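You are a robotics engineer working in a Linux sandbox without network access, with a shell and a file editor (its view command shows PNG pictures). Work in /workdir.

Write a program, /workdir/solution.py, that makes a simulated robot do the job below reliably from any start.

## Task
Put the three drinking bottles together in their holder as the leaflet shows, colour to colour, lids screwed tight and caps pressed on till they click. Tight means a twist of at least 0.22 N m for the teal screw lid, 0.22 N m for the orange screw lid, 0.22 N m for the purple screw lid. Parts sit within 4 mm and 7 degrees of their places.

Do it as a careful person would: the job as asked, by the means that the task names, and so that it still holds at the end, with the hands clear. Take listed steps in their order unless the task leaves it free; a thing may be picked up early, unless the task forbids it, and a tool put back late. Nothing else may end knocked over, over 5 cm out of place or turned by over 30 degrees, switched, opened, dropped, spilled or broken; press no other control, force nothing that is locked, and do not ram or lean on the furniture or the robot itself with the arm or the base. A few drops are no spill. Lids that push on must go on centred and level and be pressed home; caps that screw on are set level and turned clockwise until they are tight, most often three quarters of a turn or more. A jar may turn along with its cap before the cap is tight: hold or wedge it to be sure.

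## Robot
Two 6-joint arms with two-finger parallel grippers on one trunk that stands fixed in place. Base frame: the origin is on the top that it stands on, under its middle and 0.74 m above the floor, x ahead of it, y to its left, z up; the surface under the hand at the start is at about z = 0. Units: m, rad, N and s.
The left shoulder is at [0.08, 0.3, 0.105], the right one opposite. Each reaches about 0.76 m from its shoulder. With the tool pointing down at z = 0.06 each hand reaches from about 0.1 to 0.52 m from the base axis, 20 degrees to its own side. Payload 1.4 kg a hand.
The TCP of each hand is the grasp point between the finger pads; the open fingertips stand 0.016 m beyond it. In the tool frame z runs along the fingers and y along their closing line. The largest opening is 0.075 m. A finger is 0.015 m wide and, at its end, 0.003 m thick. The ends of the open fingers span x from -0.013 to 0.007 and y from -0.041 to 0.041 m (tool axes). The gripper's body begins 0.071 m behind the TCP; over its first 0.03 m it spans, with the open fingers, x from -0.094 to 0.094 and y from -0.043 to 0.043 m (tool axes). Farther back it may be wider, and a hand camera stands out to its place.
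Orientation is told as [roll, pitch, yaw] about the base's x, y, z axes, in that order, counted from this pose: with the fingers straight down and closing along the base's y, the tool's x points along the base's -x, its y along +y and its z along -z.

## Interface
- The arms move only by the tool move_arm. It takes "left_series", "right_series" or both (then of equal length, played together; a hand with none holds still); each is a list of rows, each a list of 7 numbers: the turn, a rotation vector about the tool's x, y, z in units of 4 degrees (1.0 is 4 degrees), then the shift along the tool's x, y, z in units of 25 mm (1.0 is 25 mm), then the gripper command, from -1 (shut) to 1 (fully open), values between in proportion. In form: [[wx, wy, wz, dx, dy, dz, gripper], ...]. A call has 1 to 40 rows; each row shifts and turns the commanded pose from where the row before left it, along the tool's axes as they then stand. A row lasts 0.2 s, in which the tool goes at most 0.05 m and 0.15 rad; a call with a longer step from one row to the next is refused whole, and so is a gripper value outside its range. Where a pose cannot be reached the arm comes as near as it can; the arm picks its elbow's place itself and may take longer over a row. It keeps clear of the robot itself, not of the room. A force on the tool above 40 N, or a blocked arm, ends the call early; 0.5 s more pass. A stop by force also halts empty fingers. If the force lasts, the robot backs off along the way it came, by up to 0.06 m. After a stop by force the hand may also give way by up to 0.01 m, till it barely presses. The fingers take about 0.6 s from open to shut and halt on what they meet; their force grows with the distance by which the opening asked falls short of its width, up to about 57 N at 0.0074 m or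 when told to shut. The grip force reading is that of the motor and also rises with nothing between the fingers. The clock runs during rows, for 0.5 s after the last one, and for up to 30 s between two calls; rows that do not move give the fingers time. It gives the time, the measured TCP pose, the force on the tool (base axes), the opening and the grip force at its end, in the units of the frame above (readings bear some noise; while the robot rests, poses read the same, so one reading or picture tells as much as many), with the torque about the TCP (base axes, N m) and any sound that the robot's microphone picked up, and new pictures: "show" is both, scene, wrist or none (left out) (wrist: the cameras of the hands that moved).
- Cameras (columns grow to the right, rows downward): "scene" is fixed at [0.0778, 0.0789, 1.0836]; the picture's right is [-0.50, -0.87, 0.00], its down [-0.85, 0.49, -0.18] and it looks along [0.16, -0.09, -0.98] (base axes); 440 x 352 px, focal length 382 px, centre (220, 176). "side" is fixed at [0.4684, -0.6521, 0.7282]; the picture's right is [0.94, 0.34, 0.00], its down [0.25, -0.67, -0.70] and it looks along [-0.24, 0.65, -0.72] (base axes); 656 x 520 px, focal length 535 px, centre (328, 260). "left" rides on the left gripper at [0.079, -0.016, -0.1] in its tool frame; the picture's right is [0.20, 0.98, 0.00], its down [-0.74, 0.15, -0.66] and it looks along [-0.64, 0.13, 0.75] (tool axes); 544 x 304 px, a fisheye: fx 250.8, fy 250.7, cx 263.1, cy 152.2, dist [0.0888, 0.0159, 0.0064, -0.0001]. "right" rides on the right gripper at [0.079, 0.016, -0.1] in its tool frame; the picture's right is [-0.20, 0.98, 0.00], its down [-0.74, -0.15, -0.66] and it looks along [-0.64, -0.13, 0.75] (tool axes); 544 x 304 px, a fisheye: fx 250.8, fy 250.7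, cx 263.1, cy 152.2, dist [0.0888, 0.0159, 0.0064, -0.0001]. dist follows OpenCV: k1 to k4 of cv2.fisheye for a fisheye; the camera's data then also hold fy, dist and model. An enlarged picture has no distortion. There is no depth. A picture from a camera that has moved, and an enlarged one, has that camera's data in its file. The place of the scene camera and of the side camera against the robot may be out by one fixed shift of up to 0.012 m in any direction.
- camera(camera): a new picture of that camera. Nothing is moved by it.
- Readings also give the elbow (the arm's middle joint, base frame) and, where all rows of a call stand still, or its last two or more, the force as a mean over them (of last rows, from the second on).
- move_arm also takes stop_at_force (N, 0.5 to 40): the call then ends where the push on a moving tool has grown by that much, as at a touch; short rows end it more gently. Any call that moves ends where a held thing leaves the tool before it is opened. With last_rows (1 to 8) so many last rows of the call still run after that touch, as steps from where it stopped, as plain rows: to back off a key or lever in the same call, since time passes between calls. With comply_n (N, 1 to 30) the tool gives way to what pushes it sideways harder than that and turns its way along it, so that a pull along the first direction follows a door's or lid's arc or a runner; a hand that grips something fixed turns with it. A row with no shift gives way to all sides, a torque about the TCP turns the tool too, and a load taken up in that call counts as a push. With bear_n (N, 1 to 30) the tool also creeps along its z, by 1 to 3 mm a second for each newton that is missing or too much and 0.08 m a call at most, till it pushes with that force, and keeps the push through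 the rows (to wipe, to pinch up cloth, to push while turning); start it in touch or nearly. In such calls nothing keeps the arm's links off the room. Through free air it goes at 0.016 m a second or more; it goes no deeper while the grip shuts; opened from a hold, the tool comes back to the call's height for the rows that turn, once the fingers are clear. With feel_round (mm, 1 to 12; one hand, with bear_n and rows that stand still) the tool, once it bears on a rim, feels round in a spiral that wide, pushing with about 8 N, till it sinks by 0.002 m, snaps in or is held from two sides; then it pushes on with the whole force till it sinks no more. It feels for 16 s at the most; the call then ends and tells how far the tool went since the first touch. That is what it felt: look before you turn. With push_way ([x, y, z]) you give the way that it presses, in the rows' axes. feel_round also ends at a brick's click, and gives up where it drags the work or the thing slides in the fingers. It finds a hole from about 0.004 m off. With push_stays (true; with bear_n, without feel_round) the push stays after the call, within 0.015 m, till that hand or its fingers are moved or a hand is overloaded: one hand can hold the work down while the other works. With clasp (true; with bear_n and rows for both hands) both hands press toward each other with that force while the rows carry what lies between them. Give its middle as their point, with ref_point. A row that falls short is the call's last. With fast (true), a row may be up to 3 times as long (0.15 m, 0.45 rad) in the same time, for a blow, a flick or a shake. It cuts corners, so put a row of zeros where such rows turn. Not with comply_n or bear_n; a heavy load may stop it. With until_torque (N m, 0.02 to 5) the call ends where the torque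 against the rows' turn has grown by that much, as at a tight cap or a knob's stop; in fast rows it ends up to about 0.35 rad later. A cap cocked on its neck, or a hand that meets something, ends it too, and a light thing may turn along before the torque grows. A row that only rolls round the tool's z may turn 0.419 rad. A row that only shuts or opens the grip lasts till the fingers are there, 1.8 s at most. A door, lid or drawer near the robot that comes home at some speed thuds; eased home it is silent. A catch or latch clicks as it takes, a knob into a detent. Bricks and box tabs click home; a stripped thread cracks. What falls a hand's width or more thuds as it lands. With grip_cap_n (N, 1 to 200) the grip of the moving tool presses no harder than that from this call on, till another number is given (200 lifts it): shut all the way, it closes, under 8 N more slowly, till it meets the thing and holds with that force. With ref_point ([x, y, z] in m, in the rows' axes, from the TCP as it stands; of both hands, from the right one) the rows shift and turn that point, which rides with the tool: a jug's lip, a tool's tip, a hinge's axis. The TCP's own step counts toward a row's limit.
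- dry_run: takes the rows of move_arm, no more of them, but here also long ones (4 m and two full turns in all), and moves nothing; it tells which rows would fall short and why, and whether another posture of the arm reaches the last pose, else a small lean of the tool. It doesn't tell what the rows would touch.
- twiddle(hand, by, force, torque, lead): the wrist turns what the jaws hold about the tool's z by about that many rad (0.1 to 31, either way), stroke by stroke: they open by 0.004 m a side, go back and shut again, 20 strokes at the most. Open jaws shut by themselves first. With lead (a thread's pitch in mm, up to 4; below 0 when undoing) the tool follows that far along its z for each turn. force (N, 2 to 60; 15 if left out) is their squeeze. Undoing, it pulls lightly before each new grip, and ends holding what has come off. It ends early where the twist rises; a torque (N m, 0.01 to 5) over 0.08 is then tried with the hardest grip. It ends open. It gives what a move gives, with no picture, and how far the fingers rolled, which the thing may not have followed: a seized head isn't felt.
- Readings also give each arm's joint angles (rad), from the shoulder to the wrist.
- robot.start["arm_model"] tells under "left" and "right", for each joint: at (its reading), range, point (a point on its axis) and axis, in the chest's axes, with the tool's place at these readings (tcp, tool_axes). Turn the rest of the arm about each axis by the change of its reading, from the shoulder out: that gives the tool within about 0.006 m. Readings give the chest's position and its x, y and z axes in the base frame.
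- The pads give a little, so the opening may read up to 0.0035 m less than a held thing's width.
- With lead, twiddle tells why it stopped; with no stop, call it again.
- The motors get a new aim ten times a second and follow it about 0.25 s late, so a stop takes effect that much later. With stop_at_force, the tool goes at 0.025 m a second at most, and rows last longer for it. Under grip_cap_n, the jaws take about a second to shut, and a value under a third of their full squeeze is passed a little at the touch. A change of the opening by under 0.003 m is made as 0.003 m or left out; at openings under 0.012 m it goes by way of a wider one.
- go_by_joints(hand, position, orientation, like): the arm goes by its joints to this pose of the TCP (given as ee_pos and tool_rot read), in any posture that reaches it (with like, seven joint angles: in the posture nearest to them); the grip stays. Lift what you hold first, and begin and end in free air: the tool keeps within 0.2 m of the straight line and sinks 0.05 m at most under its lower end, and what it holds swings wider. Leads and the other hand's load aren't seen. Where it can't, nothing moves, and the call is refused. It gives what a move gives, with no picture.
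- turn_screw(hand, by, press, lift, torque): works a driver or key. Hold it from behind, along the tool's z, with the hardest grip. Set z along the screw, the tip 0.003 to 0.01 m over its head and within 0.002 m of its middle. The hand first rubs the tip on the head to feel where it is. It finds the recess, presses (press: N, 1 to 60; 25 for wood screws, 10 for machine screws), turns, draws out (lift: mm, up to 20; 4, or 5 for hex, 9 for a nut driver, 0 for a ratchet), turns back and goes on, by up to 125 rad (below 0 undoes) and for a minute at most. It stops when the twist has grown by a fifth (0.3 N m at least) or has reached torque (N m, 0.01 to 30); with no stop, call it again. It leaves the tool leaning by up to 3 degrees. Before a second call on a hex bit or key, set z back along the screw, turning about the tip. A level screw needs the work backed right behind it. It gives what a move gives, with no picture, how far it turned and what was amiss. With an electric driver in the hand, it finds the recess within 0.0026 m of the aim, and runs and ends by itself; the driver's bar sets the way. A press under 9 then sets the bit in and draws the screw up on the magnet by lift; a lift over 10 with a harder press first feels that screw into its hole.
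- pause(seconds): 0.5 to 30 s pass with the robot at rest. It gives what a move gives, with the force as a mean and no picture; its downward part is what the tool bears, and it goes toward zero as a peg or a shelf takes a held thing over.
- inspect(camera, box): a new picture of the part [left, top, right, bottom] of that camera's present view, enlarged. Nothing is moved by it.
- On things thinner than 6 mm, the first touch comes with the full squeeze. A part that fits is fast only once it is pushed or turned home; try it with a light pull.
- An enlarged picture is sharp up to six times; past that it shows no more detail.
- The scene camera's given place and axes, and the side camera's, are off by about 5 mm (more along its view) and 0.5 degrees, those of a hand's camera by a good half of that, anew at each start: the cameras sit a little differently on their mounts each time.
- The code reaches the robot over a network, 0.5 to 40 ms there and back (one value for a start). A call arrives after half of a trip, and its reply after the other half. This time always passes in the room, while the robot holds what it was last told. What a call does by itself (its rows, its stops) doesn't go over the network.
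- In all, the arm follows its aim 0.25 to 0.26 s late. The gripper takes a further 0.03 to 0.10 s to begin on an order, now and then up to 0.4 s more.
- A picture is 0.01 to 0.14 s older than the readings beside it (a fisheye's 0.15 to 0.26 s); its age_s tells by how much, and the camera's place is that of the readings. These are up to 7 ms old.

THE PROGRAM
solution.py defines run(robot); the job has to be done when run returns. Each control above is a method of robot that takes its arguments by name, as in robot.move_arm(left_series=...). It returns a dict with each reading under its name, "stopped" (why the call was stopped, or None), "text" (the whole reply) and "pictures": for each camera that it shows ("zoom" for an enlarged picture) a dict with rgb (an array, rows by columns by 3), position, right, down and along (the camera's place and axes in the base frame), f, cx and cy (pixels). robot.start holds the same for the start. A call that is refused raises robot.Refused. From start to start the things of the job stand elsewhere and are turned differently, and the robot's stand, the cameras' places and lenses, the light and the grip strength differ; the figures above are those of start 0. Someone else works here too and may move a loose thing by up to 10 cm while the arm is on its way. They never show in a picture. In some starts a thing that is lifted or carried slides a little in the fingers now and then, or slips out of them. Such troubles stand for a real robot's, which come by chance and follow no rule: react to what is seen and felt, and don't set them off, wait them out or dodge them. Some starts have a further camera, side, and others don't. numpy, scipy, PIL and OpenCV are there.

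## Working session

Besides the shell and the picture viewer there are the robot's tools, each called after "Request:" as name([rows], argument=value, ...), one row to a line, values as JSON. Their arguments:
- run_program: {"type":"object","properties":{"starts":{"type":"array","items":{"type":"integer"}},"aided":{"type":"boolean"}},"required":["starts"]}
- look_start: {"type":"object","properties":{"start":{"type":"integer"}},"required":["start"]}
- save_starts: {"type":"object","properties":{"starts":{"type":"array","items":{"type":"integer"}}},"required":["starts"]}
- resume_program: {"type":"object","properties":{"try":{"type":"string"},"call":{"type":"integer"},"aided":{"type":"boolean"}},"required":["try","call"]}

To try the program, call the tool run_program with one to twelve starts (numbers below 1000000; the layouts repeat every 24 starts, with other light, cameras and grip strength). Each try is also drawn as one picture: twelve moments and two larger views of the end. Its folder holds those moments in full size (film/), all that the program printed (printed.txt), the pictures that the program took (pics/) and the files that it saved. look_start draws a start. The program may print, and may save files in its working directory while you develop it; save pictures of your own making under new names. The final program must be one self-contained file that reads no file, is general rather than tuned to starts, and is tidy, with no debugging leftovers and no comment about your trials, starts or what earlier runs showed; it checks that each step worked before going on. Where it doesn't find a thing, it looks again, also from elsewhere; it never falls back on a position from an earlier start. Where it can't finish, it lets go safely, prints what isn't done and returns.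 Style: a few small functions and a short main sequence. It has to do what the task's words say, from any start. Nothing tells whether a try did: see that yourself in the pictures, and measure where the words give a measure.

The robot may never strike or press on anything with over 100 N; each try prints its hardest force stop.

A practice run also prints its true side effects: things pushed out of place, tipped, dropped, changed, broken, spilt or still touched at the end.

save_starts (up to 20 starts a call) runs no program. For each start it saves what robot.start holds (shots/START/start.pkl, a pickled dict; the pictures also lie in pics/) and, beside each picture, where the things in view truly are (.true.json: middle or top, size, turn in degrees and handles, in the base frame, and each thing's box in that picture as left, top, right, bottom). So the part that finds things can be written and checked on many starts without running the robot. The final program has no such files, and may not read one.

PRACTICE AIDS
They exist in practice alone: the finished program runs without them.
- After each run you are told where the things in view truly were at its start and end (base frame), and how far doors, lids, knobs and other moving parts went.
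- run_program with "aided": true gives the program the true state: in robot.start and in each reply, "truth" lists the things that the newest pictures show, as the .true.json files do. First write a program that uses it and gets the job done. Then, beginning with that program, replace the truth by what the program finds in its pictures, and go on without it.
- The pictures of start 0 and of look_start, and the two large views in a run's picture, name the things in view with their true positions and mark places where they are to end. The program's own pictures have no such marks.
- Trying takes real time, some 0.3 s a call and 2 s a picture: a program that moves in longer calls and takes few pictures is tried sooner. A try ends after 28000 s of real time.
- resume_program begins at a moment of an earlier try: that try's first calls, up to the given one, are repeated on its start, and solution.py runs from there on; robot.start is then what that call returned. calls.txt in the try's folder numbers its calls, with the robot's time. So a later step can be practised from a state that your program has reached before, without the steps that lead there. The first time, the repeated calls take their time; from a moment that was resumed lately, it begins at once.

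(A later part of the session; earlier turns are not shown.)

```bash
cd /workdir; cat src/p4*.py src/p5*.py
```

```text
# ---------------------------------------------------------------------------------------------- seeing

PAINTS = {"teal": ((160, 0.25, 0.04), (200, 1, 9)), "orange": ((5, 0.5, 0.06), (31, 1, 9)),
          "purple": ((250, 0.22, 0.04), (300, 1, 9)), "wood": ((20, 0.18, 0.2), (45, 0.6, 9)),
          "white": ((0, 0, 0.45), (360, 0.25, 9)), "dark": ((0, 0, 0), (360, 0.6, 0.6))}


def contrast(a, b):
    """Product of two colour differences, in which hue counts more than brightness."""
    grey_a, grey_b = a.mean(-1), b.mean(-1)
    return 3 * (a * b).sum(-1) - 8 * grey_a * grey_b


class View:
    """A picture, the camera frame that took it, and the arms as they stood."""

    def __init__(self, world, picture, camera, offset):
        self.world, self.camera, self.offset = world, camera, offset
        self.rgb, self.lens = picture["rgb"], picture.get("dist")
        self.focal = np.array([picture["f"], picture.get("fy", picture["f"])])
        self.centre = np.array([picture["cx"], picture["cy"]]) - 0.5
        self.size = np.array(self.rgb.shape[1::-1])
        self.image = cv2.GaussianBlur(self.rgb.astype(np.float32), (0, 0), 0.7)
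        self.refresh()

    def refresh(self):
        self.pose = self.camera.pose() @ self.offset
        self.eye, self.inverse = self.pose[:3, 3], inv(self.pose)
        balls = np.vstack([np.c_[arm.balls(arm.q, arm.width)] for arm in self.world.arms] + [POSTS])
        self.balls = balls[norm(balls[:, :3] - self.eye, axis=1) > 0.055]
        self.doubt = self.camera.jacobian() @ self.world.belief.P @ self.camera.jacobian().T

    def own_covariance(self, T):
        """The camera's share in the doubt about where a thing at pose T will show."""
        return adjoint(inv(T)) @ self.doubt @ adjoint(inv(T)).T

    def pixels(self, points):
        ahead = carry(self.inverse, points)
        if self.lens is None:
            return ahead[..., :2] / np.maximum(ahead[..., 2:], MM) * self.focal + self.centre
        off = angle_between(ahead, Z)[..., None]
        return unit(ahead[..., :2]) * off * np.polyval([*self.lens[::-1], 1], off ** 2) * self.focal + self.centre

    def pixel_size(self, point):
        return norm(point - self.eye) / self.focal[0]

    def shows(self, points, but=None):
        """Which points lie in the picture with nothing known in front of them."""
        pixels = self.pixels(points)
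        seen = np.all((pixels > 3) & (pixels < self.size - 4), axis=1)
        seen[seen] = in_sight(self.world, self.eye, points[seen], self.balls, but)
        return seen

    def outline(self, thing, T, spacing):
        """The thing's edges at pose T: their points, pixels, normals and groups, and which of them show."""
        points, directions, groups = thing.shape.edges(carry(inv(T), self.eye[None])[0], spacing)
        pixels = self.pixels(carry(T, points))
        along = unit(self.pixels(carry(T, points + directions * 1e-4)) - pixels)
        return points, pixels, along[:, ::-1] * [1, -1], groups, self.shows(carry(T, points), thing)

    def marks(self, thing, T):
        """For each of the thing's paints, the pixels at which it should show."""
        eye = carry(inv(T), self.eye[None])[0]
        for paint, marks in thing.shape.marks.items():
            marks = carry(T, marks[~thing.shape.hides(marks, eye)])
            marks = marks[self.shows(marks, thing)]
            if len(marks) > 3:
                yield paint or thing.paint, self.pixels(marks)

    def sample(self, layer, pixels):
        at = pixels.astype(np.float32).reshape(len(pixels), -1, 2)
        values = cv2.remap(layer, at[..., 0], at[..., 1], cv2.INTER_LINEAR, borderMode=cv2.BORDER_REPLICATE)
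        return values.reshape(pixels.shape[:-1] + layer.shape[2:])

    def paints(self):
        _, saturation, value = cv2.split(cv2.cvtColor(self.image[::4, ::4].copy(), cv2.COLOR_RGB2HSV))
        pale = saturation <= max(0.4, np.percentile(saturation, 20))
        white = np.median(self.image[::4, ::4][pale & (value >= np.percentile(value[pale], 75))], 0)
        hsv = cv2.cvtColor(self.image / (white + 1), cv2.COLOR_RGB2HSV)
        return {name: cv2.inRange(hsv, *limits) for name, limits in PAINTS.items()}

    def grain(self):
        """Edge strength, and its direction as cosine and sine of the doubled angle."""
        dx, dy = (cv2.Sobel(self.image, -1, *order) / (4 * self.image.mean(-1, keepdims=True) + 100)
                  for order in ((1, 0), (0, 1)))
        xx, xy, yy = contrast(dx, dx), contrast(dx, dy), contrast(dy, dy)
        return np.array([xx + yy, xx - yy, 2 * xy]) / (xx + yy + 0.012)

    def nearest_edges(self, pixels, normals, sigma):
        """For each pixel, how far along its normal the likeliest edge lies, and how clear that is."""
        offsets = np.arange(-int(2 * sigma) - 2, int(2 * sigma) + 2.1, 0.5)
        line = pixels[:, None] + normals[:, None] * offsets[:, None]
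        colours = sum(self.sample(self.image, line + k * normals[:, None, ::-1] * [1, -1]) for k in (-1, 0, 1)) / 3
        change, offsets = colours[:, 4:] - colours[:, :-4], offsets[2:-2]
        slope = np.sqrt(np.maximum(contrast(change, change), 1e-6))
        relative = slope / ((colours[:, 4:] + colours[:, :-4]).mean(-1) / 2 + 25)
        clear = relative ** 2 / (relative ** 2 + 0.07 ** 2) * np.sqrt(slope / slope.max(1, keepdims=True))
        before, here, after = slope[:, :-2], slope[:, 1:-1], slope[:, 2:]
        clear, offsets = clear[:, 1:-1] * (here >= before) * (here > after), offsets[1:-1]
        best = np.arange(len(pixels)), (clear * np.exp(-0.5 * (offsets / sigma) ** 2)).argmax(1)
        vertex = 0.25 * (before - after)[best] / np.minimum((before + after - 2 * here)[best], -1e-6)
        return offsets[best[1]] + np.clip(vertex, -0.5, 0.5), clear[best]


def in_sight(world, eye, points, balls, but=None):
    """Which points neither the arms, the shelf nor a known thing hide from the eye."""
    things = [thing for thing in world.obstacles() if thing is not but]
    bounds = np.vstack([*((*thing.middle(), thing.shape.reach) for thing in things), balls + [0, 0, 0, 1.5 * MM]])
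    along = unit(points - eye) @ (bounds[:, :3] - eye).T
    passes = ((bounds[:, :3] - eye) ** 2).sum(1) - along ** 2 < bounds[:, 3] ** 2
    seen = ~(passes & (along > 0) & (along < norm(points - eye, axis=1)[:, None]))[:, len(things):].any(1)
    if eye[2] > world.shelf[2]:
        seen &= np.cross(world.shelf - eye, points - eye)[:, 1] > 0
    for thing, near in zip(things, passes.T):
        near = near & seen
        if near.any():
            T = inv(thing.pose())
            seen[near] = ~thing.shape.hides(carry(T, points[near]), carry(T, eye[None])[0])
    return seen


class Fit:
    """A thing's outline fitted to a picture, starting near a pose whose covariance is given."""

    def __init__(self, view, thing, start, covariance, step):
        self.thing, self.start, self.step, self.quality, self.surprise = thing, start, step, 0, np.inf
        size = view.pixel_size(carry(start, thing.shape.middle[None])[0])
        finest = max(1, 0.3 * MM / size)
        prior = inv(covariance + np.diag(spread(0.2, 0.2) ** 2))
        for sigma in finest * np.array([4, 3, 2.2, 1.6, 1.2, 1, 1]):
            self.pose = stepped(start, self.step)
            spacing = max(3 * size, thing.shape.reach / 60, MM)
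            points, pixels, normals, groups, seen = view.outline(thing, self.pose, spacing)
            self.share = seen.mean()
            if seen.sum() < 20:
                return
            points, pixels, normals, groups = points[seen], pixels[seen], normals[seen], groups[seen]
            moved = view.pixels(carry(self.pose, points + 1e-5 * np.eye(3)[:, None])) - pixels
            J = (moved * normals).sum(-1).T * 1e5
            J = np.c_[J, np.cross(points, J)]
            gaps, clear = view.nearest_edges(pixels, normals, sigma)
            gaps, members = gaps + J @ self.step, groups[:, None] == np.unique(groups)
            for k in range(4):
                weights = clear / (1 + ((gaps - J @ self.step) / (sigma * (0.7 if k else 2))) ** 2) ** 2
                weights /= (0.7 * sigma) ** 2
                shared = (J * weights[:, None]).T @ members
                bias = shared / (weights @ members + (0.3 * finest) ** -2)
                self.information = (J * weights[:, None]).T @ J - bias @ shared.T
                self.pull = J.T @ (weights * gaps) - bias @ ((weights * gaps) @ members)
                self.step = solve(self.information + prior, self.pull)
        self.pose, self.surprise = stepped(start, self.step), np.sqrt(self.step @ prior @ self.step)
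        self.edges = np.mean(clear * np.exp(-0.5 * ((gaps - J @ self.step) / finest) ** 2))
        self.painted = min((view.sample(view.paints[paint], marks).mean() / 255
                            for paint, marks in view.marks(thing, self.pose)), default=0.6)
        self.quality = self.edges * min(1, 0.3 + self.painted) * len(gaps) / (len(gaps) + 5)
        if thing.kind == "basket":
            self.quality = self.edges * len(gaps) / (len(gaps) + 5) * slotted(view, thing, self.pose)


def slotted(view, basket, T):
    """A factor for a basket's fit: over 1 if the 18 slots show in its wall, under 1 if they do not."""
    eye = carry(inv(T), view.eye[None])[0]
    height, angle = grid((0.025, 0.031, 0.045, 0.051), np.arange(-55, 56, 2.5) * DEG + np.arctan2(eye[1], eye[0])).T
    wall = 0.0203 * radial(angle) + height[:, None] * Z
    seen = ~basket.shape.hides(wall, eye) & view.shows(carry(T, wall), basket)
    if seen.mean() < 0.25:
        return 0.85
    before, here, after = (np.log(view.sample(view.image, view.pixels(carry(T @ spin(Z, turn), wall[seen]))).mean(1) + 10)
                           for turn in (-10 * DEG, 0, 10 * DEG))
    ripple = np.clip(here - (before + after) / 2, -0.3, 0.3)
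    return 0.5 + abs(np.mean(ripple * np.exp(18j * angle[seen]))) / np.sqrt(np.mean(ripple ** 2) / 2 + 0.012 ** 2)


def slide_over(view, thing, start, covariance, layers):
    """Slide the thing's outline over the picture; the best score and the step that gives it."""
    middle = thing.shape.middle
    size = view.pixel_size(carry(start, middle[None])[0])
    _, pixels, normals, _, seen = view.outline(thing, start, max(3 * size, thing.shape.reach / 14))
    if seen.sum() < 10:
        return 0, np.zeros(6)
    centre, *nudged = view.pixels(carry(stepped(start, np.vstack([np.zeros(6), 1e-5 * np.eye(6)])), middle[None]))
    H = (np.vstack(nudged) - centre).T * 1e5
    scatter = H @ covariance @ H.T + 4 * np.eye(2)
    stride = max(1, int(0.8 * MM / size))
    span = np.minimum(3 * np.sqrt(np.diag(scatter)) / stride, 90).astype(int)
    x, y = normals[seen].T / np.sqrt(seen.sum() + 0.3 * (~seen).sum())
    probes = [("cosine", pixels[seen], x * x - y * y), ("sine", pixels[seen], 2 * x * y)]
    probes += [(paint, marks, np.full(len(marks), 0.3 / len(marks) / len(thing.shape.marks)))
               for paint, marks in view.marks(thing, start)]
    score, window = np.zeros(2 * span[::-1] + 1, np.float32), (2 * span + 1).tolist()
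    for name, places, weights in probes:
        layer = layers(name, stride)
        for place, weight in zip(((places + 0.5) / stride - 0.5).tolist(), weights.tolist()):
            cv2.scaleAdd(cv2.getRectSubPix(layer, window, place), weight, score, score)
    shifts = grid(*(np.arange(-n, n + 1) * stride for n in span))
    score = score.T.ravel() - 0.004 * (shifts @ inv(scatter) * shifts).sum(1)
    return score.max(), covariance @ H.T @ solve(scatter, shifts[score.argmax()])


def best_fits(view, thing, starts, count, unexplained=1):
    """Fits of the thing from those starts (poses with their covariances) that match the picture best."""
    @functools.cache
    def layers(name, stride):
        grain = {"cosine": view.grain[1], "sine": view.grain[2]}
        layer = grain[name] * stride ** 0.5 if name in grain else view.paints[name] / np.float32(255)
        layer = cv2.resize(layer * unexplained, None, fx=1 / stride, fy=1 / stride, interpolation=cv2.INTER_AREA)
        return cv2.GaussianBlur(layer, (0, 0), 1.2)

    slid = sorted(((*slide_over(view, thing, *start, layers), start) for start in starts), key=lambda s: -s[0])
    return [Fit(view, thing, *start, step) for score, step, start in slid[:count] if score > 0.2]


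def learn(view, thing, fit):
    """Update the belief by a fit; a poor one counts for less."""
    slack = spread(0.15, 0.25) * (1 + 400 * max(0, 0.56 - fit.quality) ** 2)
    soften = inv(np.eye(6) + fit.information @ np.diag(slack ** 2))
    pull = fit.pull + fit.information @ (step_between(thing.pose(), fit.pose) - fit.step)
    view.world.belief.update(thing.jacobian_against(view.camera), soften @ fit.information, soften @ pull)
    view.refresh()


def refit(view, thing, share):
    """The best fit near where a thing is believed to be; it is also tried leaning, nearer and farther."""
    start, middle, H = thing.pose(), thing.shape.middle, thing.jacobian_against(view.camera)
    covariance, sight = H @ view.world.belief.P @ H.T, carry(inv(start), view.eye[None])[0] - middle
    nearer = np.r_[sight, np.cross(middle, sight)] / (sight @ sight) * thing.shape.reach / (1.2 * MM)
    ways = [covariance @ h / np.sqrt(h @ covariance @ h) for h in (nearer, *np.eye(6)[3:5] / (3 * DEG))
            if h @ covariance @ h > 1]
    steps = [np.zeros(6)] + [way * size for way in ways for size in (-2, -1, 1, 2)]
    fits = best_fits(view, thing, [(stepped(start, step), covariance) for step in steps], 1 + len(ways))
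    return max((f for f in fits if f.surprise < 6 and f.share > 0.6 * share), key=lambda f: f.quality, default=None)


def track(view, thing, least=0.35, jolts=(0,)):
    """Fit a known thing, weigh the trust in it and let the belief learn from it. True if it shows.

    While the fit is not good, jolts of these sizes are supposed; one is kept if it makes the fit clearly better.
    """
    belief, size = view.world.belief, view.pixel_size(thing.middle())
    share = view.outline(thing, thing.pose(), thing.shape.reach / 10)[-1].mean()
    if share < (0.07 if thing.kind == "holder" else 0.15) or size > min(thing.shape.radius / 4, 2.5 * MM):
        return False
    best, quality, kept = None, 0, belief.P.copy()
    for jolt in jolts:
        if quality < 0.66:
            thing.jolt(jolt)
            fit = refit(view, thing, share)
            if fit and fit.quality > max(quality + 0.07, 0.54 * (jolt > 0)):
                best, quality, kept = fit, fit.quality, belief.P.copy()
    belief.P, evidence = kept, quality - (0.52 if thing.kind == "basket" else 0.45)
    thing.fit = best
    detail = 1 if evidence > 0 else min(1, thing.shape.radius / size / 20)
    thing.trust = min(thing.trust + evidence * detail * min(1, 1.5 * share), 0.45)
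    if quality >= least:
        learn(view, thing, best)
    return quality >= least


def resting_poses(thing, spot, upset):
    """Poses in which the thing may rest round a spot; upset ones lie on their side or stand on their head."""
    shape = thing.shape
    if thing.kind == "holder":
        turn, aside = grid(np.arange(-28, 29, 4) * DEG, (-0.07, 0, 0.07)).T
        return pose([*spot, 0]) @ spin(Z, turn) @ slide(Y, aside)
    leans = [(0, 0)]
    if thing.kind in ("lid", "cap"):
        leans += [(turn, 18 * DEG) for turn in around(6)]
    if thing.kind in ("bottle", "basket") or upset and thing.kind != "cup":
        leans += [(turn, np.pi / 2) for turn in around(48 if thing.kind == "straw" else 20)]
    if upset and thing.kind not in ("straw", "cup"):
        leans += [(0, np.pi)]
    turn, lean = np.array(leans).T
    middle = pose([*spot, 0]) @ slide(Z, resting_height(shape, np.cos(lean)))
    return middle @ spin(Z, turn) @ spin(Y, lean) @ pose(-shape.middle)


def resting_height(shape, upright):
    """Height of the middle of a round part at rest, half a board over the table; upright is its axis' z."""
    lowest = np.multiply.outer(np.sqrt(1 - np.minimum(upright ** 2, 1)), shape.corners[:, 0]) \
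        - np.multiply.outer(upright, shape.corners[:, 1] - shape.height / 2)
    return 4 * MM + lowest.max(-1)


def unexplained_part(view):
    """A mask of the pixels that neither the arms nor a known thing cover."""
    mask = np.ones(view.size[::-1], np.uint8)
    for thing in view.world.things:
        if thing.found and thing.paint != "dark" and isinstance(thing.shape, Turned):
            pixels = view.pixels(thing.hull())
            hull = cv2.convexHull(np.clip(pixels, -3000, 3000).astype(np.int32))
            cv2.polylines(cv2.fillConvexPoly(mask, hull, 0), [hull], True, 0, 3 + int(8 * MM / view.pixel_size(thing.middle())))
    for *centre, radius in view.balls[carry(view.inverse, view.balls[:, :3])[:, 2] > 0.05]:
        size = (radius + 0.012 * norm(centre - view.eye)) / view.pixel_size(centre)
        cv2.circle(mask, np.clip(view.pixels(np.array([centre]))[0], -3000, 3000).astype(int), int(size), 0, -1)
    return mask.astype(np.float32)


def likely_spots(view, thing, unexplained, count):
    """Places on the table where unexplained edges and the thing's colour come together."""
    low, high = view.world.table
    xs, ys = (np.arange(a, b, 5 * MM) for a, b in zip(low, high))
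    paint = cv2.dilate(view.paints[thing.paint], np.ones((5, 5), np.uint8)) / np.float32(255)
    busy = cv2.GaussianBlur(paint * (view.grain[0] + 0.3 * bool(thing.colour)) * unexplained, (0, 0), 2)
    heights = {"straw": (0.06, 0.08, 0.1, 0.12, 0.14), "bottle": (0.03, 0.06),
               "basket": (0.03, 0.06)}.get(thing.kind, (0.03,))
    cells = grid(xs, ys, heights)
    heat = view.sample(busy, view.pixels(cells).reshape(len(xs), -1, 2)).ravel()
    heat[heat > 0.05] *= view.shows(cells[heat > 0.05])
    heat, cells = heat.reshape(-1, len(heights)).mean(1), grid(xs, ys)
    width = min(thing.shape.reach, 1.5 * thing.shape.radius) / 0.01
    heat = cv2.GaussianBlur(heat.reshape(len(xs), -1), (0, 0), width, borderType=cv2.BORDER_CONSTANT)
    peaks = np.flatnonzero((heat == cv2.dilate(heat, np.ones((7, 7), np.uint8))) & (heat > 0.03))
    return cells[peaks[np.argsort(-heat.ravel()[peaks])][:count]]


def resting_covariance(thing, T):
    """How far a thing at rest may be from one of its resting poses, in its own axes."""
    wander = min(7 + thing.shape.reach * 100, 20)
    lean = 1.5 if thing.shape.middle[2] > 0.02 and T[2, 2] > 0.9 else 6
    sigma = spread([wander, wander, 0.3], [0.2, 0.2, 3]) if thing.kind == "holder" else spread([wander, wander, 4], lean)
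    A = adjoint(inv(T) @ pose(carry(T, thing.shape.middle[None])[0]))
    return A * sigma ** 2 @ A.T


def search(view, things, upset=False):
    """Look for missing things in a picture; where several would fit one place, the best fit takes it."""
    if all(thing.found for thing in things):
        return
    unexplained, fits = unexplained_part(view), []
    for thing in {(thing.name, thing.shape): thing for thing in things if not thing.found}.values():
        for spot in likely_spots(view, thing, unexplained, 14 if thing.kind in ("basket", "straw", "cup") else 4):
            starts = [(T, resting_covariance(thing, T) + view.own_covariance(T))
                      for T in resting_poses(thing, spot, upset)]
            fits += best_fits(view, thing, starts, 3, unexplained)
    view.fits = fits
    for fit in sorted((f for f in fits if f.quality > 0.35 and f.share > 0.35), key=lambda f: -f.quality * f.share ** 0.3):
        thing = next((t for t in things if (t.name, t.shape) == (fit.thing.name, fit.thing.shape) and not t.found), None)
        T = set_down(fit, view.eye)
        if thing and has_room(view, thing, T, unexplained):
            thing.reset(T, spread(0, 0))
            view.world.belief.P[thing.slot, thing.slot] = resting_covariance(thing, T)
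            thing.trust, thing.looks = 0, 0
            thing.found = track(view, thing, least=0.57 if thing.kind == "basket" else 0.5)
            unexplained = unexplained_part(view)


def set_down(fit, eye):
    """The fitted pose, slid along the line of sight till the thing rests on the table or a board."""
    middle, start = (carry(T, fit.thing.shape.middle[None])[0] for T in (fit.pose, fit.start))
    rest = resting_height(fit.thing.shape, fit.pose[2, 2]) if isinstance(fit.thing.shape, Turned) else start[2]
    return pose((middle - eye) * (rest - middle[2]) / (middle - eye)[2]) @ fit.pose


def has_room(view, thing, T, unexplained):
    """Whether a thing at T keeps out of the known ones, and out of their part of the picture."""
    _, pixels, _, _, seen = view.outline(thing, T, thing.shape.reach / 10)
    middle = carry(T, thing.shape.middle[None])
    apart = np.all(cdist(middle, POSTS[:, :3]) > POSTS[:, 3] + 0.7 * thing.shape.radius) and all(
        other.shape.bulk(carry(inv(other.pose()), middle)) > 0.4 * thing.shape.radius
        for other in view.world.obstacles() if not other.rides_on(thing) and {other.kind, thing.kind} != {"basket", "cup"})
    return apart and seen.mean() > 0.35 and view.sample(unexplained, pixels[seen]).mean() > 0.5


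# ---------------------------------------------------------------------------------------------- planning

PATH_MARGIN = 0.018


def gap_to_balls(centres, radii, balls, margin):
    points = centres.reshape(-1, 3)
    gap, near = np.ones(len(points)), cdist(points, balls[::4, :3]).min(1) < 0.22
    gap[near] = (cdist(points[near], balls[:, :3]) - balls[:, 3] - margin).min(1)
    return (gap.reshape(centres.shape[:-1]) - radii).min(-1)


def self_clearance(world, arm, q, centres, radii):
    """The gap that an arm's balls leave to the margins within which the robot refuses to near itself."""
    other, hand, sizes = world.other(arm), centres[..., 10:, :], radii[10:]
    folded = norm(hand[..., None, :] - centres[..., None, :3, :], axis=-1) - sizes[:, None] - radii[:3]
    wrist_out = ((arm.frames(q)[5][..., :3, 3] - arm.foot) * radial(q[..., 0])).sum(-1)
    return np.min([gap_to_balls(centres, radii, POLE, 0.028 + 0.08 * POLE[:, 2]),
                   gap_to_balls(centres, radii, np.c_[other.balls(other.q, other.width)][::2], 0.038),
                   gap_to_balls(hand, sizes, ROUND_FEET, 0), folded.min((-2, -1)) - 0.006, wrist_out - 0.025], 0)


def clearance(world, arm, q, width, load=None, skip=(), sunk=None):
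    """For each row of joint angles, the least gap between the arm with its load and all else.

    At a grasp the hand may come closer to the floor, and the fingertips may reach under it by sunk.
    """
    centres, radii = arm.balls(q, width, load)
    points = centres.reshape(-1, 3)
    gap = (world.walls - points[:, :2]).min(1)
    for thing in world.obstacles():
        if thing not in skip and not thing.rides_on(arm):
            near = np.flatnonzero(cdist(points, [thing.middle()])[:, 0] < thing.shape.reach + 0.07)
            gap[near] = np.minimum(gap[near], thing.shape.distance(carry(inv(thing.pose()), points[near])))
    above, own = centres[..., 2] - radii - world.floor, self_clearance(world, arm, q, centres, radii)
    if sunk is not None:
        above = np.where(radii < 8 * MM, 4 * (above + sunk), 2 * above)
    return np.min([(gap.reshape(above.shape) - radii).min(-1), above[..., 5:].min(-1), np.maximum(own, own / 3)], 0)


def find_path(world, arm, goal):
    """The shortest free way in joint space, through a net of raised, folded and random postures."""
    ends, random = np.array([arm.q, goal]), world.random
    gaps = functools.partial(clearance, world, arm, width=arm.width, load=arm.carried())
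    end_gaps, end_places = gaps(ends), arm.tool_at(ends)[:, :3, 3]

    def free(q):
        wanted = (end_gaps - 2 * MM + 0.2 * cdist(arm.tool_at(q)[:, :3, 3], end_places)).min(1)
        return gaps(q) >= np.minimum(wanted, PATH_MARGIN)

    @functools.cache
    def clear(a, b):
        return free(arm.sweep(points[a], points[b], 0.012)).all()

    rise = np.linspace(0, 1, 40)[1:, None]
    raised = ends[:, None] - 0.7 * rise ** 0.7 * np.eye(6)[1] + 0.45 * rise * random.normal(size=(2, 39, 6))
    between = ends[0] + random.random((60, 1)) * (ends[1] - ends[0])
    folded = between + random.random((60, 1)) * (arm.parked - between) * [0, 1, 1, 1, 1, 1]
    points = np.clip(np.vstack([*raised, folded, between + 0.6 * random.normal(size=(60, 6))]), LOWEST, HIGHEST)
    points = np.vstack([ends, points[free(points)]])
    lengths = cdist(points, points) + 0.15
    for _ in range(400):
        costs, onward = dijkstra(lengths, indices=1, return_predecessors=True)
        if np.isinf(costs[0]):
            break
        route = [0]
        while route[-1] != 1:
            route.append(onward[route[-1]])
        legs = list(zip(route, route[1:]))
        blocked = next((leg for leg in legs if not clear(*leg)), None)
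        if not blocked:
            return np.vstack([arm.sweep(points[a], points[b], 0.04) for a, b in legs])
        lengths[blocked] = lengths[blocked[::-1]] = np.inf
        lengths[list(blocked)] += 0.05
    raise Trouble(f"no free way for the {arm.name} arm")


def travel(world, arm, goal):
    if norm(goal - arm.q) > 0.03 and arm.follow(find_path(world, arm, goal), rest=2):
        raise Trouble(f"the {arm.name} arm was stopped on its way: {arm.reply['stopped']}")
```

```bash
cd /workdir; cat src/p6*.py src/p7*.py
```

```text
# ---------------------------------------------------------------------------------------------- the world

BOARD, OVER_ALL = 0.008, 0.17
SURE, LOST = 0.28, -0.05


class World:
    """The robot and all that is known of the table."""

    def __init__(self, robot):
        self.robot, self.belief, self.random = robot, Belief(), np.random.default_rng(0)
        self.arms = [Arm(self.belief, robot, name) for name in ("left", "right")]
        self.scene = Frame(self.belief, frame_of(robot.start["pictures"]["scene"]), spread(8, 0.5))
        self.holder, self.fixtures = Thing(self.belief, "holder"), []
        self.parts = {kind: [Thing(self.belief, kind, None if kind in ("basket", "straw") else colour)
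                             for colour in COLOURS] for kind in SEATS}
        self.places, before = {}, [None] * len(COLOURS)
        for kind, seat in SEATS.items():
            seats = self.parts.get(seat.on, [self.holder] * len(COLOURS))
            self.places[kind] = before = [Place(kind, *each) for each in zip(COLOURS, seats, before)]
        self.needed = [self.holder, *itertools.chain(*self.parts.values())]
        self.things = self.needed + [Thing(self.belief, "cup") for _ in COLOURS]
        self.table = np.array([[-0.04, -0.7], [0.72, 0.85]])
        self.floor, self.walls, self.shelf, self.upset = OVER_ALL, np.array([0.5, 0.5]), np.array([1, 0, 2]), False

    def other(self, arm):
        return self.arms[arm is self.arms[0]]

    def obstacles(self):
        return [thing for thing in self.things if thing.found] + self.fixtures

    def overview(self):
        """The scene camera's picture, put together from nine enlarged ones."""
        first = self.robot.start["pictures"]["scene"]
        height, width = first["rgb"].shape[:2]
        tiles = [[self.robot.inspect(camera="scene", box=[j * width / 3, i * height / 3, (j + 1) * width / 3,
                                                          (i + 1) * height / 3])["pictures"]["zoom"]["rgb"]
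                  for j in range(3)] for i in range(3)]
        rgb = np.vstack([np.hstack([cv2.resize(tile, (width, height)) for tile in row]) for row in tiles])
        return View(self, {"rgb": rgb, **{k: 3 * first[k] for k in ("f", "cx", "cy")}}, self.scene, pose())

    def wide_view(self, arm):
        picture = self.robot.camera(camera=arm.name)["pictures"][arm.name]
        return View(self, picture, arm.camera, inv(arm.reading @ arm.mount) @ frame_of(picture))

    def close_view(self, arm, points):
        """A picture enlarged round some points, from a hand's camera or, with no arm, from the scene camera."""
        name, camera = (arm.name, arm.camera) if arm else ("scene", self.scene)
        whole = View(self, self.robot.start["pictures"][name], camera, pose())
        pixels = np.clip(whole.pixels(points), 0, whole.size)
        half = np.clip(np.ptp(pixels, axis=0).max() / 2 + 15, 45, 150) * np.ones(2) if arm else whole.size / 12
        middle = np.clip((pixels.max(0) + pixels.min(0)) / 2, half, whole.size - half)
        picture = self.robot.inspect(camera=name, box=np.r_[middle - half, middle + half].tolist())["pictures"]["zoom"]
        return View(self, picture, camera, inv(arm.reading @ arm.mount) @ frame_of(picture) if arm else pose())

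    def follow_things(self, view, first=()):
        """Track the known things in a picture, and return those that show."""
        rest = sorted((t for t in self.things if t not in first), key=lambda t: t.paint in ("white", "dark"))
        return [t for t in [*first, *rest] if t.found and track(view, t, jolts=(0, 3, 7) if t in first else (0,))]

    def drop_doubtful(self):
        for thing in self.things:
            thing.found = thing.found and (thing.trust > LOST or thing.parent is not None)

    def take_in(self, view):
        """Track the known things in a picture and search it for the missing ones."""
        self.follow_things(view)
        self.drop_doubtful()
        if not all(thing.found for thing in self.needed):
            search(view, [self.holder])
            self.mark_out()
            for paint in (*COLOURS, "white", "dark"):
                search(view, [thing for thing in self.things if thing.paint == paint], self.upset)

    def look_at(self, arm, things, points=None):
        """Close looks from the hand's camera and from the scene camera; the things that either one shows."""
        if points is None:
            points = np.vstack([thing.hull() for thing in things])
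        return {thing for eye in (arm, None) for thing in self.follow_things(self.close_view(eye, points), things)}

    def lose(self, part):
        """Forget where a part is; it may have fallen and lie in any way."""
        part.attach(None)
        part.found, self.upset = False, True

    def mark_out(self):
        """The workplace is laid out round the holder: the table, the walls, the shelf's edge and the fixtures."""
        if self.holder.found and not self.fixtures:
            x, y, _ = self.holder.middle()
            self.table = np.array([[-0.04, y - 0.57], [x + 0.38, y + 0.6]])
            self.walls, self.shelf = np.array([x + 0.39, y + 0.6]), np.array([x + 0.155, 0, 0.81])
            for kind, T in (("leaflet", pose([x + 0.284, y, 0.126]) @ spin(Y, -59.6 * DEG)),
                            ("next bench", pose([x + 0.05, y - 0.76, 0])),
                            ("next job", pose([x + 0.01, y - 0.83, 0]))):
                self.fixtures.append(Thing(self.belief, kind))
                self.fixtures[-1].local = T


def park(world, *arms):
    for arm in arms:
        travel(world, arm, arm.parked)


def move_to_see(world, points, weights):
    """Bring the camera of either hand to where it sees most of these weighted points; returns that arm."""
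    choices = []
    for arm in world.arms:
        q = world.random.uniform([-1.9, -0.8, 0.6, 0, -1.1, -1.6], [1.9, 1.3, 2.7, 1.45, 1.1, 1.6], (2500, 6))
        eyes = arm.tool_at(q) @ arm.mount
        q, eyes = (a[(eyes[:, 2, 2] < -0.35) & (eyes[:, 2, 3] > OVER_ALL + 0.04)] for a in (q, eyes))
        x, y, z = np.moveaxis(carry(inv(eyes), points), -1, 0)
        distance = np.sqrt(x * x + y * y + z * z)
        steep = eyes[:, 2, 3, None] / distance
        worth = weights * (np.abs(x) < 0.8 * z) * (np.abs(y + 0.25 * z) < 0.27 * z) \
            * np.exp(-((distance - 0.3) / 0.25) ** 2 - ((steep - 0.75) / 0.25) ** 2)
        best = np.argsort(-worth.sum(1))[:40]
        other = world.other(arm)
        balls = np.vstack([POSTS, np.c_[other.balls(other.parked, WIDE)]])
        for k in best[clearance(world, arm, q[best], arm.width, arm.carried()) > 0.02][:12]:
            seen = in_sight(world, eyes[k, :3, 3], points, balls)
            choices.append((worth[k] @ seen * (1 - 0.04 * norm(q[k] - arm.q)), arm, q[k]))
    for _, arm, q in sorted(choices, key=lambda choice: -choice[0]):
        with contextlib.suppress(Trouble):
            park(world, world.other(arm))
            travel(world, arm, q)
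            return arm
    raise Trouble("no place to look from")


def examine(world, thing):
    """Look closely at a thing from above and, if doubt remains, with a hand's camera. True if it shows."""
    thing.looks += 1
    shown = world.follow_things(world.close_view(None, thing.hull()), [thing])
    if thing not in shown or thing.trust < SURE:
        arm = move_to_see(world, thing.middle()[None] + thing.shape.reach * Z, 1)
        shown += world.follow_things(world.close_view(arm, thing.hull()), [thing])
    world.drop_doubtful()
    return thing in shown


def survey(world):
    """Look, from above and then with the hands' cameras, until the place of every part is sure."""
    park(world, *world.arms)
    for thing in world.things:
        if not thing.parent:
            thing.jolt(1)
    world.floor, view = OVER_ALL, world.overview()
    world.take_in(view)
    world.bare = bare_table(view)
    cells = grid(*(np.arange(a, b, 0.02) for a, b in zip(*world.table)), [0.03])
    unseen = 1 - 0.8 * view.shows(cells)
    for _ in range(30):
        doubtful = [t for t in world.needed if t.found and t.trust < SURE and t.looks < 3 and not t.parent]
        if doubtful:
            if not examine(world, min(doubtful, key=lambda t: t.trust)):
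                park(world, *world.arms)
                world.take_in(world.overview())
        elif not all(thing.found for thing in world.needed):
            view = world.wide_view(move_to_see(world, cells, unseen))
            world.take_in(view)
            unseen *= 1 - 0.8 * view.shows(cells) * (norm(cells - view.eye, axis=1) < 0.55)
        else:
            break
    park(world, *world.arms)
    world.floor = BOARD


def bare_table(view):
    """Points on the table, each with the radius within which the picture shows no board or other thing."""
    xs, ys = (np.arange(a, b, 0.01) for a, b in zip(*view.world.table))
    cells = grid(xs, ys, [0])
    plain = view.shows(cells) & (view.sample(view.paints["white"], view.pixels(cells)) > 250)
    room = cv2.distanceTransform(np.pad(plain.reshape(len(xs), -1), 1).astype(np.uint8), cv2.DIST_L2, 5)
    return cells, 0.01 * room[1:-1, 1:-1].ravel()


# ---------------------------------------------------------------------------------------------- grasps

# For each part: the heights on its axis at which it may be held, best first; how far short of the axis
# the TCP may stay; and its least and most width there.
Hold = collections.namedtuple("Hold", "heights short least most")
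HOLDS = {"bottle": Hold((0.078, 0.06, 0.04, 0.018, 0.107), (0, 0.007), 0.047, 0.058),
         "basket": Hold((0.066, 0.04), (0, 0.007), 0.0406, 0.0476),
         "lid": Hold((0.021, 0.028, 0.012), (0, 0.007), 0.057, 0.057),
         "straw": Hold((0.145, 0.137), (0, 0.007, 0.0115), 0.014, 0.014),
         "cap": Hold((0.023, 0.029, 0.013), (0, 0.007), 0.039, 0.039)}
SPINS = spin(Z, around(48))
STAND_OFF, LIFT = 0.06, 0.06
CAP_PUSH, LID_PUSH = 16, 34


def opening_for(part):
    return HOLDS[part.kind].most + 0.014


def grips_on(arm, part):
    """Poses of the tool in the part's axes, with the fingers across it, and how much each is disliked."""
    hold = HOLDS[part.kind]
    rank, tilt, short = grid(range(len(hold.heights)), np.arange(-180, 180, 10) * DEG, hold.short).T
    grips = slide(Z, np.take(hold.heights, rank.astype(int))) @ spin(Y, np.pi - tilt) @ slide(Z, -short)
    hand = arm.links[-1][1]
    free = (part.shape.distance(carry(grips, hand[:, :3])) - hand[:, 3]).min(1) > 8 * MM
    return grips[free], (((tilt - 30 * DEG) / (60 * DEG)) ** 2 / 2 + 0.3 * rank ** 1.5 + 90 * short)[free]


def hold_costs(world, arm, part, T, grips, rise, force=0):
    """For each spin of the part at pose T and each grip, the cost of holding it there and above; inf if that fails."""
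    tool = (T @ SPINS)[:, None] @ grips
    q = arm.joints_for(np.array([tool, tool @ slide(Z, -STAND_OFF), slide(Z, rise / 2) @ tool, slide(Z, rise) @ tool]))
    room, costs = slack(q).min(0), np.full(tool.shape[:2], np.inf)
    floor = np.clip(T[2, 3] + T[2, :3] @ part.shape.middle - resting_height(part.shape, T[2, 2]) + BOARD / 2, 0, BOARD)
    tips = tool[..., 2, 3] + 0.016 * tool[..., 2, 2] - np.abs(tool[..., 2, 1]) * opening_for(part) / 2
    able = (room > 0.03) & (tips > floor) & (tool[..., 2, 2] < 0.2)
    if able.any():
        gap = clearance(world, arm, q[:, able], opening_for(part), skip=[part], sunk=BOARD - floor).min(0)
        cramped = 4 * np.maximum(0, 1 - gap / 0.015) ** 2 + np.maximum(0, 3 - gap / MM) + (tips[able] < BOARD + 3 * MM)
        bent = np.abs(q[0, able, 4:]) @ [0.25, 0.1] + np.maximum(0, 1 - room[able] / 0.15) ** 2
        give = arm.give(q[0, able], force)
        costs[able] = np.where((gap > -2 * MM) & (give < 1), cramped + bent + give ** 2, np.inf)
    return costs


def seat_costs(world, part, place, arm, grips):
    """The same at a part's place, where the hand's camera or else the scene camera should see it go in."""
    seat, foot, eye = SEATS[part.kind], inv(grips @ arm.mount)[:, :3, 3], world.scene.pose()[:3, 3]
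    costs = hold_costs(world, arm, part, place.pose(seat.leave), grips, seat.clear + 0.03 - seat.leave,
                       CAP_PUSH * (part.kind == "cap"))
    blind = np.abs(np.arctan2(foot[:, 1], foot[:, 2])) > 0.55 + part.shape.radius / norm(foot, axis=1)
    blind = blind & np.isfinite(costs)
    if blind.any():
        centres, radii = arm.balls(arm.joints_for(((place.pose(seat.fit) @ SPINS)[:, None] @ grips)[blind]), 0.02)
        rays = unit(carry(place.pose(seat.fit), 0.02 * radial(around(8))) - eye)
        beside = norm(centres - eye, axis=-1, keepdims=True) ** 2 - ((centres - eye) @ rays.T) ** 2
        costs[blind] += 3 * (beside < (radii[:, None] + 5 * MM) ** 2).any(1).mean(1)
    return costs


def table_costs(world, part, T, arm, grips):
    return hold_costs(world, arm, part, T, grips, LIFT)


Take = collections.namedtuple("Take", "cost arm grip")


def cheapest(choices, default=(np.inf, None, None)):
    return min(choices, key=lambda choice: choice[0], default=default)


def ways_to_take(world, part, T, asides=(0,)):
    """The costs and grips with which either arm can take a part from a pose; mishaps shuffle them.

    As long as all of them are cramped, the next shift of the hand along the fingers' closing line is tried.
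    """
    ways = []
    for aside in asides:
        for arm in world.arms:
            grips, dislike = grips_on(arm, part)
            grips = grips @ slide(Y, aside)
            costs = table_costs(world, part, T, arm, grips)
            costs += dislike + 2 * bool(aside) + min(part.mishaps, 3) * world.random.random(costs.shape[1:])
            able = np.isfinite(costs.min(0))
            if able.any():
                ways.append(Take(costs.min(0)[able], arm, (SPINS[costs.argmin(0)] @ grips)[able]))
        if any(way.cost.min() < 4 for way in ways):
            break
    return ways


def best_take(ways, end_costs):
    """The cheapest of these ways, given what an arm's grips cost at the other end."""
    totals = [way.cost + end_costs(way.arm, way.grip).min(0) for way in ways]
    return Take(*cheapest((total.min(), way.arm, way.grip[total.argmin()]) for way, total in zip(ways, totals)))


def stopovers(world, part):
    """Poses on the bare table in which a part may be put down, each with the fear that it rolls away."""
    (cells, room), random = world.bare, np.random.default_rng(part.mishaps)
    near = (cells[:, 0] > 0.1) & (cells[:, 0] < 0.5) & (np.abs(cells[:, 1]) < 0.5) & (room > 0.025)
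    for cell in random.permutation(cells[near])[:400]:
        lean = random.choice({"basket": (0, 86), "straw": (90,)}.get(part.kind, (0, 90))) * DEG
        T = pose(cell + (resting_height(part.shape, np.cos(lean)) - BOARD / 2) * Z) \
            @ spin(Z, random.uniform(0, 2 * np.pi)) @ spin(Y, lean) @ pose(-part.shape.middle)
        hull = carry(T, part.shape.hull()[:, :3])
        beneath = cdist(carry(T, np.outer((0, 0.5, 1), Z * part.shape.height))[:, :2], cells[:, :2]).argmin(1)
        if room[beneath].min() > 0.02 and all(t.shape.bulk(carry(inv(t.pose()), hull)).min() > 0.02
                                              for t in world.obstacles() if t is not part):
            yield T, 2 * (lean > 0)


def plan_stopover(world, part, ways, place):
    """A stopover from which a part can go on to its place, if it has one: the cost, the first take and the pose."""
    best, tried = (np.inf, None, None), 0
    for T, fear in stopovers(world, part):
        take = best_take(ways, functools.partial(table_costs, world, part, T))
        cost = take.cost + fear
        if place and cost + 1 < best[0]:
            cost += best_take(ways_to_take(world, part, T), functools.partial(seat_costs, world, part, place)).cost
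            best = cheapest([best, (cost, take, T)])
        elif not place:
            best = cheapest([best, (cost, take, T)])
        tried += 1 + 4 * np.isfinite(best[0])
        if tried > 150:
            break
    return best


def plan_stroke(world, lid):
    """The arm, and the tool's poses in the bottle's axes, for the best clockwise stroke on a lid."""
    grips = slide(Z, SEATS["lid"].height + 0.026) @ spin(Y, np.pi - np.arange(0, 41, 5) * DEG)
    best = (0, None, None)
    for arm in world.arms:
        worth = np.maximum(1 - hold_costs(world, arm, lid, lid.parent.pose(), grips, 0, LID_PUSH) / 2.5, -100)
        runs = np.cumsum([np.roll(worth, k, 0) for k in range(26)], 0)
        length, first, grip = np.unravel_index(runs.argmax(), runs.shape)
        if length >= 3 and runs.max() > best[0]:
            best = runs.max(), arm, SPINS[first - np.arange(length + 1)] @ grips[grip]
    if best[1] is None:
        raise Trouble(f"no room to turn the {lid.name}")
    return best[1:]
```

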